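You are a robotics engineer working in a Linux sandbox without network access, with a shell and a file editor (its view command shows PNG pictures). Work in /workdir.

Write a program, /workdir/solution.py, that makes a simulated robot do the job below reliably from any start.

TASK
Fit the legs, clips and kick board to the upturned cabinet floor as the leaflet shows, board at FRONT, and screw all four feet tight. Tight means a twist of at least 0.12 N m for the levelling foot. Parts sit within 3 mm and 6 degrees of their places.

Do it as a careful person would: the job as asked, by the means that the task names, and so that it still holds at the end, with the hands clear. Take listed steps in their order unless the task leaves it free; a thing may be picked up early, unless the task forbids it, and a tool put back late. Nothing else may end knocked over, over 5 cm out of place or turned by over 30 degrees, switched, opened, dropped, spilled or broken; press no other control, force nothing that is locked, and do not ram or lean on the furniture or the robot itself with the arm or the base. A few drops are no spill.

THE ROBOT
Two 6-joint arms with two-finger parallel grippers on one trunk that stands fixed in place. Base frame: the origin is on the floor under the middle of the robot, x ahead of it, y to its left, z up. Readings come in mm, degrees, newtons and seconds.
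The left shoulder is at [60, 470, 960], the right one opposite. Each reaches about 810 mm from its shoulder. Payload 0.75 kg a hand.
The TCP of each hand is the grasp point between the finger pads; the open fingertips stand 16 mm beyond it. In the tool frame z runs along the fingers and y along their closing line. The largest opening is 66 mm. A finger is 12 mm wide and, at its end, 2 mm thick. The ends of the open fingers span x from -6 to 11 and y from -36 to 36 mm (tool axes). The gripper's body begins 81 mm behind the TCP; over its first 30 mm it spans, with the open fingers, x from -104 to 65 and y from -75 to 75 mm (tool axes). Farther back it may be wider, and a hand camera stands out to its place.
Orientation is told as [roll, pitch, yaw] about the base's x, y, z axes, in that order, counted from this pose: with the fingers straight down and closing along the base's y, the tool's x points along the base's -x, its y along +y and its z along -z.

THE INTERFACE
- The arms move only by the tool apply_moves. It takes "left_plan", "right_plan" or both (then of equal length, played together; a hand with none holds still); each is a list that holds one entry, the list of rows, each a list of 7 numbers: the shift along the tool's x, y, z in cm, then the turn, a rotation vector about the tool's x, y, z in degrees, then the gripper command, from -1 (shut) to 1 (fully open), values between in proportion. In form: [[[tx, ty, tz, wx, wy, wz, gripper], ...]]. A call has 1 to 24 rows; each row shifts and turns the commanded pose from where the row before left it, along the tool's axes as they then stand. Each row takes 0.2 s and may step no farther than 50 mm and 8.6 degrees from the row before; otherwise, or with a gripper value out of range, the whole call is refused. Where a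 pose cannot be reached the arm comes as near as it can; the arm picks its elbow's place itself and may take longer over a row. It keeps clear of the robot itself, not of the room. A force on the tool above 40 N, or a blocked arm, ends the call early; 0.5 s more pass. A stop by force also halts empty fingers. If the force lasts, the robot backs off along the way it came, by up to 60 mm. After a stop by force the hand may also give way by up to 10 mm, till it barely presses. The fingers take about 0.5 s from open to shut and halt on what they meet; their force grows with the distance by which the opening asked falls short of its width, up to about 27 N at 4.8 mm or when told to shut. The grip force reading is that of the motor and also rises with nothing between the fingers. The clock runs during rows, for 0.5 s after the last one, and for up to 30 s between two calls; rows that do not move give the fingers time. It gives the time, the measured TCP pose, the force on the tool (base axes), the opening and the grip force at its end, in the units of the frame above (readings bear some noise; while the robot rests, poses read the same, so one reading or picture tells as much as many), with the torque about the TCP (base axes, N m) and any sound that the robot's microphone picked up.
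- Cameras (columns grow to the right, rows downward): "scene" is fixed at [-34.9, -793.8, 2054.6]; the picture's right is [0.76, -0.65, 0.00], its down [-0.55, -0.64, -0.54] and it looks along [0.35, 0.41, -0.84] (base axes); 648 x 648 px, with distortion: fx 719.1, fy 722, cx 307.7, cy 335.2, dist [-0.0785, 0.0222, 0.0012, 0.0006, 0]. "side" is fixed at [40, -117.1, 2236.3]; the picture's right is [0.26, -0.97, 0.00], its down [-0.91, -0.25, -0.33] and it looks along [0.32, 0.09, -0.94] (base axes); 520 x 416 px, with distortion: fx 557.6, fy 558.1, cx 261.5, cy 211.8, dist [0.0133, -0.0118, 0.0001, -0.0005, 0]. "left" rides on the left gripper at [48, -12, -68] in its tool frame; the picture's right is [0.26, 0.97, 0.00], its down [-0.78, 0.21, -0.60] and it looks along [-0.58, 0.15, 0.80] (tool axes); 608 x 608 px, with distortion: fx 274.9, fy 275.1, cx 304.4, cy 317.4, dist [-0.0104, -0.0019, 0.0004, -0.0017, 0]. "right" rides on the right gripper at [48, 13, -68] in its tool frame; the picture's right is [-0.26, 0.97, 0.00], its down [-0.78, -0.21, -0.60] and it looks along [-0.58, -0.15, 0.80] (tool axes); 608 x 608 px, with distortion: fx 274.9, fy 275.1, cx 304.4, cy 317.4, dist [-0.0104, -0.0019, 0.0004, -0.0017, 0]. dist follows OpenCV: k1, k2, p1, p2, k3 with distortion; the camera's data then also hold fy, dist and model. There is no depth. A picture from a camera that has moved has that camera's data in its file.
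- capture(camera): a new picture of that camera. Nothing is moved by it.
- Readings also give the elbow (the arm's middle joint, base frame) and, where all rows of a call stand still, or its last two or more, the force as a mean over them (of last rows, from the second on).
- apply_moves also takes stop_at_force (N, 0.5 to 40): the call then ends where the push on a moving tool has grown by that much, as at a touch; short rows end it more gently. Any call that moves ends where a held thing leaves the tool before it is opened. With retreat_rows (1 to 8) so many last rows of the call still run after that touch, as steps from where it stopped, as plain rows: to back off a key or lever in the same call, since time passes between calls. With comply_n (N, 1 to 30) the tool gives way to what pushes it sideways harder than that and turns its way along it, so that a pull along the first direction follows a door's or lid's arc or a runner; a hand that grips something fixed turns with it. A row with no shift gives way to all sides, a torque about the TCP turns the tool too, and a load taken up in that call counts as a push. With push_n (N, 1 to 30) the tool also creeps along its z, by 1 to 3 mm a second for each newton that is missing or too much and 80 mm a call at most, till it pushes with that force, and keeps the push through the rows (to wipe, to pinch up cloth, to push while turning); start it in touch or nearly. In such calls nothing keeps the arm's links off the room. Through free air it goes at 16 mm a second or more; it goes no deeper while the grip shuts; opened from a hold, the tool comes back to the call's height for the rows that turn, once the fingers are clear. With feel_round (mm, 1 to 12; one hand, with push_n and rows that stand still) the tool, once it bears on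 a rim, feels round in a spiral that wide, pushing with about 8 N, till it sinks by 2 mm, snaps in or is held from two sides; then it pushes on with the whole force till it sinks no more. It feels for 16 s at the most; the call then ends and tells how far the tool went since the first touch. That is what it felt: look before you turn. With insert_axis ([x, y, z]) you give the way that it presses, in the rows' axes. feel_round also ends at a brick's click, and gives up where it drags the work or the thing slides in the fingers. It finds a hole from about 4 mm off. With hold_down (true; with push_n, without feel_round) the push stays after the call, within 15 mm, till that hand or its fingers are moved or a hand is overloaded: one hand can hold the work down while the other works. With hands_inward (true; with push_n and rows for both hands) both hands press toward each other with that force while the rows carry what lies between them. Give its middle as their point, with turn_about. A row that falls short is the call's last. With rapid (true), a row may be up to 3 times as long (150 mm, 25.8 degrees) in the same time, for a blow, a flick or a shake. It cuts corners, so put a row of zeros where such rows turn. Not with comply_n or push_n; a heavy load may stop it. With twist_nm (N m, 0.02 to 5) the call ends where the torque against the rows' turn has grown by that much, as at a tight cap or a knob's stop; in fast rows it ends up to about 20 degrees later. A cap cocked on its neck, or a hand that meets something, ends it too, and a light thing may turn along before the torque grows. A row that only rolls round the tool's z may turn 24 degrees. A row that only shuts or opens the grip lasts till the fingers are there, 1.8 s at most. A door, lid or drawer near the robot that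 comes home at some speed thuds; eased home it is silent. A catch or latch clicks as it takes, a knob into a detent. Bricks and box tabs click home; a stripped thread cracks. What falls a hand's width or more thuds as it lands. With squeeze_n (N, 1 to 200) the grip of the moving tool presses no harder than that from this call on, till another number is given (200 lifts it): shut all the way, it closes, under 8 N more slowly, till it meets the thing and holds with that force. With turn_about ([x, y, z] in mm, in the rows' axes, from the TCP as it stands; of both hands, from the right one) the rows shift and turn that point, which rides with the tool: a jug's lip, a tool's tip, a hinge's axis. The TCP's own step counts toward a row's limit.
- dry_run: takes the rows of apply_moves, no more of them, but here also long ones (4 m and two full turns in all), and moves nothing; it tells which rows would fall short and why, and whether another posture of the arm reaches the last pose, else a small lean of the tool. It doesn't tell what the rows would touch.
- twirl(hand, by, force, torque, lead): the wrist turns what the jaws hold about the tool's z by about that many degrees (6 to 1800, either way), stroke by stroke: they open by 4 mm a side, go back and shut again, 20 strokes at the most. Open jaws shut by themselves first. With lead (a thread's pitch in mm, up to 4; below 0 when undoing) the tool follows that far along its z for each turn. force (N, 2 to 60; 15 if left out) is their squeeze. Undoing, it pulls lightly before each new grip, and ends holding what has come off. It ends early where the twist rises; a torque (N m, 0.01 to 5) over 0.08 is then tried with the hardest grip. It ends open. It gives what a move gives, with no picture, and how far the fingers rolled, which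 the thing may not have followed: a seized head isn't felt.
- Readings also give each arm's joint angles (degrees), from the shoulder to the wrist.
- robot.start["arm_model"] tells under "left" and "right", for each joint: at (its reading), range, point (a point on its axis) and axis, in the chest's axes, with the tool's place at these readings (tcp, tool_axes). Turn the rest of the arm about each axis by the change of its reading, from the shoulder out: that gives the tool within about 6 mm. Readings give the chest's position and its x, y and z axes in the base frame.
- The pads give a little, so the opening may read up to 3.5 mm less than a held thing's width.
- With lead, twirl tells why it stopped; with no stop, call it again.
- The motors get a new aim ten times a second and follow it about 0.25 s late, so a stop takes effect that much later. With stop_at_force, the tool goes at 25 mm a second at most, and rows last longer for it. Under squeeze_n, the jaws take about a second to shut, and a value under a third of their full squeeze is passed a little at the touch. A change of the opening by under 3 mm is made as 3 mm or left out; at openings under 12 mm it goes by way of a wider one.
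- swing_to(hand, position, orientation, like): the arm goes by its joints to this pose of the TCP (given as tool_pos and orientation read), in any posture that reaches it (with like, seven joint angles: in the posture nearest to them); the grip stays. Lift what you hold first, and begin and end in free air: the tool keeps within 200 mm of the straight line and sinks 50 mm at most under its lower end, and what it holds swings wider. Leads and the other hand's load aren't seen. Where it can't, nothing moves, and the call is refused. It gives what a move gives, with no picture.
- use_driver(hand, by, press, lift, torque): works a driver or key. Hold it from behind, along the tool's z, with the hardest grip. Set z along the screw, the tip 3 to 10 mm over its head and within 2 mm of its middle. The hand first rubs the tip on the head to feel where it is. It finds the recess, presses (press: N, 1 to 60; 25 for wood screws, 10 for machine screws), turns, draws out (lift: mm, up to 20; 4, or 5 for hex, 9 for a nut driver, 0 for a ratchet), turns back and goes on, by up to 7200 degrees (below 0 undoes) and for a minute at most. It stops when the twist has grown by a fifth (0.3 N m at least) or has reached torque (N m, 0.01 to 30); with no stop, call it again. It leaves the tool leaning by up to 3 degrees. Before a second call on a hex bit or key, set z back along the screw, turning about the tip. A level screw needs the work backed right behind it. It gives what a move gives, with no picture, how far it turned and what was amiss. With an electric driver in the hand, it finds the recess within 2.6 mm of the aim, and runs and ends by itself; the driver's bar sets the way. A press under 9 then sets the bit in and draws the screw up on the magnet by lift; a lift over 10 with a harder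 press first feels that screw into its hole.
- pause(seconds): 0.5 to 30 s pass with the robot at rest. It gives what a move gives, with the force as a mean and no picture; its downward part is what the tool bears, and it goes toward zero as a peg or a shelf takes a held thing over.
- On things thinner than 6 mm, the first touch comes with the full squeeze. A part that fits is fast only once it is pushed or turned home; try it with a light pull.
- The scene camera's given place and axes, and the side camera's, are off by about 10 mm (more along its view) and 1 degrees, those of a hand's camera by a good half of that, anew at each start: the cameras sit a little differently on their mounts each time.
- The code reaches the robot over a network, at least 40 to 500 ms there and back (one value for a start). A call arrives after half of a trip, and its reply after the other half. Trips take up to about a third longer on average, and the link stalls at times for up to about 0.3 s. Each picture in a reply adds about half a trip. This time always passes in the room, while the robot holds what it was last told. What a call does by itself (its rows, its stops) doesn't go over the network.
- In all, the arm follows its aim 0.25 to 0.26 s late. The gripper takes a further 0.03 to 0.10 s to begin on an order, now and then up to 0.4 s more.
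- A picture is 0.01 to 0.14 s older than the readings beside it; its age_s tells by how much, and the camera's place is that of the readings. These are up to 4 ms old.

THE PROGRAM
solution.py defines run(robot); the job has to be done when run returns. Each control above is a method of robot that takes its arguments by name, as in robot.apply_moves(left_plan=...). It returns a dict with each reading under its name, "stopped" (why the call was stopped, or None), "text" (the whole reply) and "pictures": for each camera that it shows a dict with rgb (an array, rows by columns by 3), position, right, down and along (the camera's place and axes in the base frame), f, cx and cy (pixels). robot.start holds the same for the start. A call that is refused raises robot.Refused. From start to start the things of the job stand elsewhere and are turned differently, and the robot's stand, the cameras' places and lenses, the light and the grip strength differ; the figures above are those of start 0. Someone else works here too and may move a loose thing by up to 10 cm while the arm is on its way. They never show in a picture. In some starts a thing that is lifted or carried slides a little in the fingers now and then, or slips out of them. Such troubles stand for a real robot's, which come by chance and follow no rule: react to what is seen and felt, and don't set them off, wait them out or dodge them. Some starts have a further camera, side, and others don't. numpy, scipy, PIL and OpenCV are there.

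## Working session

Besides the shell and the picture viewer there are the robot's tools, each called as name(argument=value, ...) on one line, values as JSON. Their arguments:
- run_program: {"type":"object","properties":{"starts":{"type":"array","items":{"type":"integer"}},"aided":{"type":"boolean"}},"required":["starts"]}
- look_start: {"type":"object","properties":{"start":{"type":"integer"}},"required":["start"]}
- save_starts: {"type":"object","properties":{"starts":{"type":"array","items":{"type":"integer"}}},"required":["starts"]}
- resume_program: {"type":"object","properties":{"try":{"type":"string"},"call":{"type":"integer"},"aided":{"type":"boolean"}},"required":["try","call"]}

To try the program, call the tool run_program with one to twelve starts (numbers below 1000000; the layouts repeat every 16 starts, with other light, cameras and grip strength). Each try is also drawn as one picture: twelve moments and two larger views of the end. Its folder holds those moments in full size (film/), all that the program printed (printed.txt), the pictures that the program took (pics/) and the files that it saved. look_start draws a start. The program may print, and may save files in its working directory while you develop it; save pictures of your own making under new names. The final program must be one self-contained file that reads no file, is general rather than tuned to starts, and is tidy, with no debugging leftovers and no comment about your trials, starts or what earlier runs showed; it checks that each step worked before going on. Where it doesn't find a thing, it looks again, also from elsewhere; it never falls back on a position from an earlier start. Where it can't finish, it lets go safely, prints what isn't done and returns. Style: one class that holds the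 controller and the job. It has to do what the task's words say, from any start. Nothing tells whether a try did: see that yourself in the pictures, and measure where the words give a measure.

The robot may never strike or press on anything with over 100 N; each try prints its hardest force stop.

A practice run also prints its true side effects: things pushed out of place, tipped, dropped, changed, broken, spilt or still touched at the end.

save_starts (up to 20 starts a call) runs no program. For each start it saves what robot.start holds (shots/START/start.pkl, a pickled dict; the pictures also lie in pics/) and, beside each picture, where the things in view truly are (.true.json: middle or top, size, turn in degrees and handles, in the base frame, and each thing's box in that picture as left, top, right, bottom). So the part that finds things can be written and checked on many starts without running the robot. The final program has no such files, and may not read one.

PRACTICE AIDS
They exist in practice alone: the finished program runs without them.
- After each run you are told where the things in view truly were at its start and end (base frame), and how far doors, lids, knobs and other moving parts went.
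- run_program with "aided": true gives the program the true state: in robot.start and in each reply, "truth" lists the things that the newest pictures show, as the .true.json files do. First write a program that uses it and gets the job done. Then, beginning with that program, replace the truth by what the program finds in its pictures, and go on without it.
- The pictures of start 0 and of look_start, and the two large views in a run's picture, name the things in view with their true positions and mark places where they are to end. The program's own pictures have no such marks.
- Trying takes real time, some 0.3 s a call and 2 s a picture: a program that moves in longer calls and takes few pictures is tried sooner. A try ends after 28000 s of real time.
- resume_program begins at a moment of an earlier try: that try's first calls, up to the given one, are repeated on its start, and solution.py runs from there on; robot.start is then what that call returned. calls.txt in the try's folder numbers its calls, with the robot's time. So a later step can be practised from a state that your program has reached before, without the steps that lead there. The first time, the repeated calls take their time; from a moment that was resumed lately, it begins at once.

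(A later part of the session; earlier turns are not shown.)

```bash
cd /workdir && cat final.sh && ./final.sh && md5sum solution.py solution_038.py && wc -l solution.py && diff solution_038.py solution.py
```

```text
#!/bin/bash
# final.sh -> the final program, without the development calls
cd /workdir; cat src/*.py | grep -vE '^\s*(log|checkpoint)\(' > solution.py; python3 -m py_compile solution.py && wc -l solution.py
awk 'length>120 {print FNR": "length}' solution.py; grep -nE '(^|[^.a-z_])(log|checkpoint|open|pickle|truth)\b' solution.py
2140 solution.py
358:    """Points that far outside the three-cornered window in the pad of each open finger."""
649:    """The hand camera's true pose on the tool, from the open fingers in its views.
1119:        """Moves along joint positions and rests at the last; the fingers open first. If the hand
ee7eaadf8b2cc521852a61580e238184  solution.py
1b9d0d5a0bfd13a58fa55b2604b751c9  solution_038.py
2140 solution.py
410,412c410,412
< # heights above its seat at which it may catch on the way in (each with a lead toward FRONT), the turn
< # by which it is wiggled there, the push that seats it, how far above the seat it may be let go, how
< # far it may seem to sit off (along x, y and z, in angle), and its grips.
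---
> # heights above its seat at which it may catch on the way in (each with a lead toward FRONT and the
> # height below which it is past), the turn by which it is wiggled there, the push that seats it, how far
> # above the seat it may be let go, how far it may seem to sit off (along x, y and z, in angle), and its grips.
415c415
<                   catches=[(16, 0)], wiggle=3.5, push=5, slack=9, limits=(3, 3, 3, 6),
---
>                   catches=[(16, 0, 10)], wiggle=3.5, push=5, slack=9, limits=(3, 3, 3, 6),
418c418
<                    catches=[(66, 0), (40, 0)], wiggle=0, push=3, slack=12, limits=(2.8, 2.8, 2.5, 4.5),
---
>                    catches=[(66, 0, 60), (40, 0, 34)], wiggle=0, push=3, slack=12, limits=(2.8, 2.8, 2.5, 3),
421c421
<                     catches=[(38, 4), (10, 0)], wiggle=0.6, push=4, slack=6, limits=(3.4, 1.6, 2.5, 4),
---
>                     catches=[(38, 4, 32), (10, 0, 3)], wiggle=0.6, push=4, slack=2, limits=(3.4, 1.6, 2.5, 4),
424c424
<                    catches=[(16, 0)], wiggle=0, push=1, slack=10, limits=(4, 4, 6, 9),
---
>                    catches=[(16, 0, 10)], wiggle=0, push=1, slack=10, limits=(4, 4, 6, 9),
1829a1830
>             self.rise(arm, 15)
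1917c1918
<     def lower(self, arm, place, top, ahead):
---
>     def lower(self, arm, place, top, ahead, past):
1920c1921
<         part, angle = PARTS[arm.held.kind], 0.5 if arm.held.kind == 'board' else 1
---
>         part, angle, low = PARTS[arm.held.kind], 0.5 if arm.held.kind == 'board' else 1, max(top - 10, 2)
1928c1929
<             if any(self.press(arm, self.tool_at(arm, aim, max(top - 10, 2)), push) < 4 for push in (1, 6)):
---
>             if any(low + self.press(arm, self.tool_at(arm, aim, low), push) < past for push in (1, 6)):
1933a1935
>         self.rise(arm, 15)
1946c1948
<         thing.fitted = aside < 1 and error[2] < upward and turned < angle + 6 * pinned
---
>         thing.fitted = aside < 1 and error[2] < upward and turned < angle + 0.25 * step.failures + 7.5 * pinned
2095a2098,2101
>         elif step.kind == 'board' and step.failures and not any(map(self.near_seat, self.all_of('board'))):
>             self.inspect()
>             if not all(clip.done for clip in self.clip_steps):
>                 return
```

```bash
cd /workdir && sed -n 400,430p solution.py && sed -n 1780,2140p solution.py
```

```text
    return pose((-axes[0, 2] * middle, 0, -axes[2] @ (radius, 0, height)), axes)


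ALL_ROUND = range(0, 360, 10)
LEG_HOLDS = hold(47, (3, 0), range(20, 66, 5), least=35) + hold(76, (4, 6), range(20, 66, 5), 4, 45)
FOOT_HOLDS = hold(31, (3.5, 5), range(0, 66, 5)) + hold(32, (4.5, 11), range(0, 66, 5), 1.5)

# Of each part: its weight (N), the least and greatest width that the grip reads, the opening with
# which the fingers go round it, the tilt of the hand that suits it, how high above its grip the hand
# looks at it, the turn after which it looks the same, the turns in which it may be set aside, the
# heights above its seat at which it may catch on the way in (each with a lead toward FRONT and the
# height below which it is past), the turn by which it is wiggled there, the push that seats it, how far
# above the seat it may be let go, how far it may seem to sit off (along x, y and z, in angle), and its grips.
PARTS = {
    'leg': Record(weight=0.4, widths=(18, 34), opening=50, tilt=40, hover=70, period=90, yaws=(0, 30, 60),
                  catches=[(16, 0, 10)], wiggle=3.5, push=5, slack=9, limits=(3, 3, 3, 6),
                  grips=grips(ALL_ROUND, LEG_HOLDS)),
    'clip': Record(weight=0.1, widths=(35, 43), opening=58, tilt=15, hover=40, period=360, yaws=range(-60, 61, 30),
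                   catches=[(66, 0, 60), (40, 0, 34)], wiggle=0, push=3, slack=12, limits=(2.8, 2.8, 2.5, 3),
                   grips=grips(np.r_[-50:51:10, 130:231:10], hold(10, (4.5, 10), range(0, 46, 5)))),
    'board': Record(weight=2.0, widths=(12, 19), opening=44, tilt=10, hover=50, period=360, yaws=range(-105, 16, 15),
                    catches=[(38, 4, 32), (10, 0, 3)], wiggle=0.6, push=4, slack=2, limits=(3.4, 1.6, 2.5, 4),
                    grips=grips((90, 270), hold(78, (3, 0), range(-10, 41, 5), least=-10))),
    'foot': Record(weight=0.4, widths=(33, 54), opening=66, tilt=20, hover=40, period=10, yaws=(0,),
                   catches=[(16, 0, 10)], wiggle=0, push=1, slack=10, limits=(4, 4, 6, 9),
                   grips=grips(ALL_ROUND, FOOT_HOLDS)),
}

# The poses in which a part that fell may lie (on its side first), and its grips then.
FALLEN = {
    'leg': Record(poses=[resting(98.5, 21.9, 20, 43)], grips=grips(ALL_ROUND, LEG_HOLDS + hold(
        self.set_fingers(arm, 0, squeeze_n=200)
        if not part.widths[0] < self.width(arm) < part.widths[1]:
            self.forget(thing)
            raise Setback(f'the fingers did not close on a {thing.kind}')
        self.reparent(thing, arm)
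        self.loosen(thing, (0.4, 2, 0.4, 1, 1, 1), self.pose_of(arm))
        ends = [(0, y, grip[2, 3]) for y in ((-40, 40) if thing.kind == 'board' else [0])]
        self.constrain(thing, lambda T: apply(T, ends)[:, 1], [0.4] * len(ends))
        arm.held, thing.fitted = thing, False

    def lift(self, arm):
        self.rise(arm, 12)
        self.look(arm)

    def tool_at(self, arm, place, height):
        """The tool's pose at which the thing in the hand is this high over a place on the panel."""
        return raised(self.pose_of(self.panel) @ place, height) @ inv(arm.held.local)

    def carry(self, arm, place, height):
        """Brings the thing in the hand over a place, with a first look from above all that stands there."""
        self.check_reach(arm, self.tool_at(arm, place, 0))
        clear = max(height, 120 - place[2, 3])
        self.travel(arm, self.tool_at(arm, place, clear))
        if arm.held.kind == 'leg':
            self.loosen(arm.held, SPUN, self.pose_of(arm.held))
        self.look(arm, at_panel=True)
        if clear > height:
            self.shift(arm, self.tool_at(arm, place, height))
            self.look(arm, at_panel=True)

    def release(self, arm, height=30):
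        thing = arm.held
        self.relax(arm)
        self.reparent(thing, self.panel)
        arm.held = None
        self.set_fingers(arm, PARTS[thing.kind].opening)
        self.loosen(thing, (0.7, 0.7, 1, 2, 2, 1.5))
        self.loosen(self.panel, (0.5, 0.5, 0, 0, 0, 0.2))
        self.rise(arm, height)

    def land(self, arm, place, push, slack):
        """Pushes the thing in the hand home and lets go; it may stop short if it sank in the fingers."""
        for force in (push, 2 * push + 3):
            left = self.press(arm, self.tool_at(arm, place, 0), force)
            if left < 2.5:
                break
        for turn in filter(None, np.multiply(PARTS[arm.held.kind].wiggle, (1, -1, 2, -2))):
            if left > slack:
                left = self.press(arm, self.tool_at(arm, place @ upright((0, 0, 0), turn), 0), push)
        if left > slack:
            self.rise(arm, 15)
            raise Setback(f'a {arm.held.kind} does not come down')
        self.loosen(arm.held, (0, 0, max(left, 0), 0, 0, 0))
        self.release(arm)

    def set_down(self, arm, spot):
        """Stands the thing in the hand at a spot that is given on the panel."""
        thing = arm.held
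        self.carry(arm, spot, 20)
        self.settle(arm, self.tool_at(arm, spot, 8), 2, 4)
        self.land(arm, spot, 1, 16)
        self.lay(thing, spot)
        if apply(spot, HULLS[thing.kind])[:, 2].min() < PANEL_TOP / 2:
            self.reparent(thing, None)
        self.look(arm)

    def put_aside(self, arm):
        """Stands the thing in the hand at a good spot nearby; if the grip doesn't allow that, lays it down."""
        def remoteness(spot):
            return np.linalg.norm(spot[:3, 3] - here) / 60 + 15 * (not stands(spot))

        here = self.pose_of(arm.held)[:3, 3]
        if self.panel.doubt:
            self.rise(arm, max(0, TABLE_Z + 150 - here[2]))
            self.search(['panel'])
            self.use(arm)
        panel, best = self.pose_of(self.panel), Record(cost=np.inf)
        seats = [(step.kind, panel @ step.place) for step in self.steps]
        for spot in sorted(self.spots(arm.held), key=remoteness):
            if remoteness(spot) < best.cost and self.is_free(arm.held, spot, seats):
                place, cost = self.best_like(arm, inv(panel) @ spot)
                if cost + remoteness(spot) < best.cost:
                    best = Record(cost=cost + remoteness(spot), place=place)
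        if best.cost == np.inf:
            raise Setback(f'there is no room for a {arm.held.kind}')
        self.set_down(arm, best.place)

    def offset(self, step, thing):
        """The step's place, turned as the thing is where that doesn't show, and the thing's twist from it."""
        T, period = inv(self.pose_of(self.panel)) @ self.pose_of(thing), PARTS[step.kind].period
        place = step.place @ upright((0, 0, 0), period * round(yaw_of(T) / period) * (period < 360))
        return place, untwist(inv(place) @ T)

    def threaded(self, step, thing):
        """Whether the thing is past all that it may catch on, if not quite in the step's place."""
        point, error = PIVOT * (step.kind == 'board'), twist(self.offset(step, thing)[1])
        return np.abs(apply(error, point) - point).max() < 7 and stands(self.pose_of(thing))

    def near_seat(self, board):
        return np.linalg.norm(self.offset(self.board_step, board)[1][:2]) < 20

    def choose(self, step):
        """The loose part that is easiest to bring to the step's place, with its first carry."""
        def rank(thing):
            T = self.pose_of(thing)
            here, there = self.family_costs(thing, T), self.family_costs(thing, goal)
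            effort = min((here + there).min(), here.min() + min(there.min(), 100) + 2 * DETOUR)
            return gaps(thing.kind, T, goal[None, :3, 3])[0] > 30, stands(T), effort

        goal = self.pose_of(self.panel) @ step.place
        known = sorted(self.all_of(step.kind), key=lambda thing: (not thing.fitted, thing.doubt, -thing.trust))
        loose = [thing for thing in known[:COUNTS[step.kind]] if not (thing.fitted or thing.doubt)]
        for thing in sorted(loose, key=rank):
            plan = self.plan_route(thing, goal, step.tried)
            if plan.cost < np.inf:
                return thing, plan
        raise Setback(f'no {step.kind} can be brought to its place')

    def fetch(self, step):
        """Gets a part into a hand that can put it in; gives that arm and the pose to bring it to."""
        for _ in range(8):
            thing, plan = self.choose(step)
            place = step.place if plan.spot is None else inv(self.pose_of(self.panel)) @ plan.spot
            if self.approach(plan.arm, thing, plan.grip):
                self.grasp(plan.arm, thing, plan.grip)
                if plan.spot is None and self.threaded(step, thing):
                    return plan.arm, self.offset(step, thing)[0]
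                self.lift(plan.arm)
                place, cost = self.best_like(plan.arm, place)
                if cost == np.inf:
                    self.put_aside(plan.arm)
                elif plan.spot is None:
                    step.tried.append(plan.hold)
                    return plan.arm, place
                else:
                    self.set_down(plan.arm, place)
        raise Setback(f'no {step.kind} came to hand')

    def lower(self, arm, place, top, ahead, past):
        """Lowers the thing in the hand past a height at which it may catch, that far toward FRONT
        from its place; gives the place, turned as it went in."""
        part, angle, low = PARTS[arm.held.kind], 0.5 if arm.held.kind == 'board' else 1, max(top - 10, 2)
        for k, (x, y, turn) in enumerate(retry for retry in RETRIES if part.wiggle or not retry[2]):
            aim = pose((1.7 * x - ahead, 1.7 * y, 0)) @ place @ upright((0, 0, 0), part.wiggle * turn)
            if k and arm.held.kind == 'leg':
                self.carry(arm, aim, top + 20)
            self.shift(arm, self.tool_at(arm, aim, top + 7), 10)
            self.look(arm, at_panel=True)
            self.settle(arm, self.tool_at(arm, aim, top + 5), 0.6 + ahead / 4, 2.5, angle)
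            if any(low + self.press(arm, self.tool_at(arm, aim, low), push) < past for push in (1, 6)):
                return place @ upright((0, 0, 0), part.wiggle * turn)
            self.relax(arm)
            self.loosen(self.panel, (0.5, 0.5, 0, 0, 0, 0.2))
            self.loosen(arm.held, (0.3, 0.1, 0.3, 0.3, 1, 0.3), self.pose_of(arm))
            self.loosen(arm.held, (0, 0, 1.5, 0, 0, 0))
        self.rise(arm, 15)
        raise Setback(f'a {arm.held.kind} does not go in')

    def in_place(self, step, thing):
        """Whether the thing was last seen in the step's place; if so, it counts as fitted there."""
        if not self.knows(thing) or thing.doubt:
            return False
        if thing.parent is not self.panel:
            self.reparent(thing, self.panel)
        (place, error), (*sideways, upward, angle) = self.offset(step, thing), PARTS[step.kind].limits
        turned = np.linalg.norm(error[3:5] if step.kind in ('leg', 'foot') else error[3:])
        aside = np.linalg.norm(error[:2] / np.add(sideways, 0.1 * step.failures))
        pinned = step.kind == 'clip' and self.board_step.thing is not None
        thing.fitted = aside < 1 and error[2] < upward and turned < angle + 0.25 * step.failures + 7.5 * pinned
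        if thing.fitted:
            self.constrain(thing, lambda T: untwist(inv(place) @ T), SEATED[step.kind])
        return thing.fitted

    def inspect(self):
        """Takes a fresh look at the clips and the board, and opens again the steps whose parts are
        out of place; once a foot is on, the clips are held fast by it."""
        footed = any(step.thing for step in self.steps if step.kind == 'foot')
        steps = [step for step in self.steps
                 if step.thing and (step.kind == 'board' or step.kind == 'clip' and not footed)]
        for step in steps:
            step.thing.fitted = False
        for step in self.steps:
            if step.thing and step.kind in DISTURBED:
                self.loosen(step.thing, DISTURBED[step.kind])
        for clip in [step for step in self.clip_steps if step.thing]:
            things = [clip.thing] + [step.thing for step in steps if step.kind == 'board']
            plan = self.plan_view(apply(self.pose_of(self.panel) @ clip.place, (-EYE, 0, 14)), things)
            if plan.cost == np.inf:
                raise Setback(f'no hand can look at the {clip.name}')
            self.use(plan.arm)
            self.travel(plan.arm, plan.tool, FULL_OPENING)
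            self.look(plan.arm, at_panel=True)
        for step in steps:
            if not self.in_place(step, step.thing):
                step.thing, step.done, step.failures = None, False, step.failures + step.done

    def eyes_off(self):
        """By how much the eyes of both clips lie off their places."""
        return np.mean([apply(step.thing.local, (-EYE, 0, 0)) - apply(step.place, (-EYE, 0, 0))
                        for step in self.clip_steps], 0) * (1, 1, 0)

    def put_in(self, step):
        arm, place = self.fetch(step)
        thing, part = arm.held, PARTS[step.kind]
        if not self.threaded(step, thing):
            aim = pose(self.eyes_off()) @ place if step.kind == 'board' else place
            self.carry(arm, aim, part.catches[0][0] + 20)
            for catch in part.catches:
                aim = self.lower(arm, aim, *catch)
            place = place if step.kind == 'board' else aim
        elif step.kind == 'board':
            self.guide(arm, self.tool_at(arm, place, 2))
        if self.miss(arm, self.tool_at(arm, place, 0))[1] > 14:
            self.sink(arm, self.tool_at(arm, place, 8))
        self.land(arm, place, part.push, part.slack)
        if step.kind == 'board':
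            step.thing = thing
            self.inspect()
        else:
            self.loosen(thing, (0, 0, 4 if step.kind == 'foot' else 1, 0, 0, 0))
            self.look(arm, at_panel=True)
            step.thing = thing if self.in_place(step, thing) else None
        if step.thing is None:
            raise Setback(f'the {step.name} does not sit right')

    def screw(self, step):
        """Turns a foot down in strokes until it is seen to be down and has stopped the hand twice."""
        foot, plan = step.thing, self.plan_strokes(step.thing)
        if plan.cost == np.inf:
            raise Setback(f'no hand can turn the {step.name}')
        arm, axis = plan.arm, step.place[:2, 3]

        def tool(turned, lead=0.0):
            middle = apply(self.pose_of(self.panel), (*axis, foot.local[2, 3] - lead * turned / 360))
            return upright(middle, plan.first - turned) @ plan.grip

        def stroke(start, end, pace, lead=0.0):
            return [self.joints_for(arm, tool(angle, lead))
                    for angle in np.linspace(start, end, int(abs(end - start) / pace) + 2)[1:]]

        self.use(arm)
        self.travel(arm, raised(tool(0), 30), FULL_OPENING)
        self.look(arm)
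        self.settle(arm, raised(tool(0), 30), 2.5, 8, 2)
        self.sink(arm, raised(tool(0), 3))
        self.look(arm)
        turned, idle, stops = 0, 0, 0
        while turned < 2200 and foot.doubt < 2:
            last = stops or foot.local[2, 3] < FOOT_END + 0.8 + PITCH * plan.span / 360
            self.settle(arm, tool(0), 1.5, 1.8, 3)
            self.set_fingers(arm, 0, 5, squeeze_n=TIGHTENING if last else RUNNING)
            if abs(self.width(arm) - 50) > 5:
                break
            path = stroke(0, min(plan.span, 44) if stops else plan.span, 4 if last else 7, PITCH)
            stopped = 'torque grew' in self.bear_on(arm, path, 1.5 if last else 2.5, twist_nm=TIGHT)
            angle = -wrapped(yaw_of(self.pose_of(arm) @ inv(tool(0))))
            foot.local = raised(foot.local, -np.clip(foot.local[2, 3] - FOOT_END, 0, PITCH * angle / 360))
            self.follow(arm, stroke(angle, 0, 8)[:-1] + self.dip(arm, tool(0), tool(0)), FULL_OPENING)
            self.trim(arm, tool(0))
            self.loosen(foot, (0.1, 0.1, 0.6, 0.7, 0.7, 0), self.pose_of(self.panel) @ pose((*axis, SOCKET_TOP)))
            self.constrain(foot, lambda T: (*(T[:2, 3] - axis), *T[2, :2]), (2, 2, 0.04, 0.04))
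            self.loosen(self.panel, (0.4, 0.4, 0, 0, 0, 0.3))
            self.look(arm)
            if self.board_step.thing.local[2, 2] < 0.99:
                self.rise(arm, 30)
                self.inspect()
                raise Setback('the board has tipped')
            down = foot.local[2, 3] < FOOT_END + 1.2
            turned, idle, stops = turned + max(angle, 50), (idle + angle) * down, (stops + stopped) * down
            if down and (stops > 1 or idle > 540) and np.linalg.norm(foot.local[:2, 3] - axis) < 4:
                self.rise(arm, 30)
                return
        raise Setback(f'the {step.name} does not come tight')

    # ------------------------------------------------------------ the job

    def free(self, arm):
        """Empties a hand after a setback and lifts it clear; a part that is nearly in its place stays there."""
        if arm.held and any(self.threaded(step, arm.held) for step in self.steps if step.kind == arm.held.kind):
            self.release(arm)
        elif arm.held:
            self.put_aside(arm)
        elif not arm.parked:
            self.set_fingers(arm, max(arm.opening, min(self.width(arm) + 20, FULL_OPENING)))
            self.rise(arm, max(0, TABLE_Z + 150 - self.pose_of(arm)[2, 3]))

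    def let_down(self, arm):
        """Lowers what is still in the hand until it bears on something, and lets go."""
        if arm.held:
            lowest = apply(self.pose_of(arm.held), HULLS[arm.held.kind])[:, 2].min()
            with suppress(Setback):
                self.sink(arm, raised(self.pose_of(arm), TABLE_Z - lowest))
            self.release(arm)

    def clear_board(self):
        """Takes the board out of its place, where it would be in the way of the parts below it."""
        step = self.board_step
        for board in self.all_of('board'):
            if self.near_seat(board):
                step.thing, step.done, board.fitted = None, False, False
                plan = self.plan_route(board, self.pose_of(board))
                if plan.cost == np.inf or not self.approach(plan.arm, board, plan.grip):
                    raise Setback('the board cannot be taken out')
                self.grasp(plan.arm, board, plan.grip)
                self.lift(plan.arm)
                self.put_aside(plan.arm)
                self.inspect()

    def do(self, step):
        if not self.surveyed:
            self.survey()
        for arm in self.arms if step.failures else ():
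            self.free(arm)
        self.search(('panel', step.kind) if step.failures else ['panel'])
        if not self.all_of('panel'):
            raise Setback('the panel is not found')
        if step.kind == 'clip':
            self.clear_board()
        elif step.kind == 'board' and step.failures and not any(map(self.near_seat, self.all_of('board'))):
            self.inspect()
            if not all(clip.done for clip in self.clip_steps):
                return
        if step.thing is None or not step.thing.fitted:
            self.put_in(step)
        if step.kind == 'foot':
            self.screw(step)
            if all(other.done or other is step for other in self.steps):
                self.inspect()
        step.done = True

    def assemble(self):
        """Takes the steps in the leaflet's order, and each one again after a setback."""
        while not all(step.done for step in self.steps):
            step = next(step for step in self.steps if not step.done)
            if step.failures > PATIENCE:
                raise Setback(f'too many setbacks with the {step.name}')
            try:
                self.do(step)
            except Setback as setback:
                step.failures += 1
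                print(f'Setback with the {step.name}: {setback}.')

    def work(self):
        """Does the job; however that ends, the hands are left empty and clear."""
        try:
            self.assemble()
        except Exception as reason:
            print(f'Gave up: {reason}.')
            for arm in self.arms:
                for action in (self.free, self.let_down):
                    with suppress(Exception):
                        action(arm)
        for arm in self.arms:
            with suppress(Setback, self.robot.Refused):
                self.park(arm)
        undone = [step.name for step in self.steps if not step.done]
        print(f'Not done: {", ".join(undone)}.' if undone else 'All parts are in place and all feet are tight.')


def run(robot):
    Fitter(robot).work()
```

```bash
cd /workdir && cp solution.py solution_046.py && rm -rf src_bak_046 && cp -r src src_bak_046 && md5sum solution.py && cat dev/measure.py
```

```text
ee7eaadf8b2cc521852a61580e238184  solution.py
"""measure.py FILE: lines 'start | panel x y yaw | legs x y yaw *4 | clips x y yaw *2 | board x y yaw' -> offsets from the places"""
import sys, numpy as np
S=np.array([(-58,105),(-58,-105),(88,105),(88,-105)],float)
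R=lambda a: np.array([[np.cos(np.radians(a)),-np.sin(np.radians(a))],[np.sin(np.radians(a)),np.cos(np.radians(a))]])
w=lambda a,p:(a+p/2)%p-p/2
for line in open(sys.argv[1]):
    n,p,l,c,b=[np.array(x.split(),float) for x in line.split('|')]
    l=l.reshape(4,3); c=c.reshape(2,3); o,yaw=p[:2],p[2]+90
    own=np.array([S[np.argmin(np.linalg.norm(S-(q[:2]-o)@R(yaw),axis=1))] for q in l]); assert len({tuple(x) for x in own})==4
    A=np.vstack([own,(0,0)]); B=np.vstack([l[:,:2],o]); a0,b0=A-A.mean(0),B-B.mean(0)
    yaw=np.clip(np.degrees(np.arctan2((a0[:,0]*b0[:,1]-a0[:,1]*b0[:,0]).sum(),(a0*b0).sum())),yaw-.5,yaw+.5); o=B.mean(0)-R(yaw)@A.mean(0)
    loc=lambda q:(q[:2]-o)@R(yaw)
    legs=max(np.linalg.norm(loc(q)-s) for q,s in zip(l,own)); la=max(abs(w(q[2]+90-yaw,90)) for q in l)
    cl=[(np.linalg.norm(loc(q)-(-69.75,105*np.sign(loc(q)[1]))),w(q[2]+90-yaw,360)) for q in c]
    bo=loc(b)-(-104,0)
    print(int(n[0]),f'legs {legs:.1f} mm {la:.1f} deg; clips',' '.join(f'{d:.1f} mm {a:+.1f} deg' for d,a in cl),f'; board {bo.round(1)} = {np.linalg.norm(bo):.1f} mm {w(b[2]+90-yaw,360):+.1f} deg')
```

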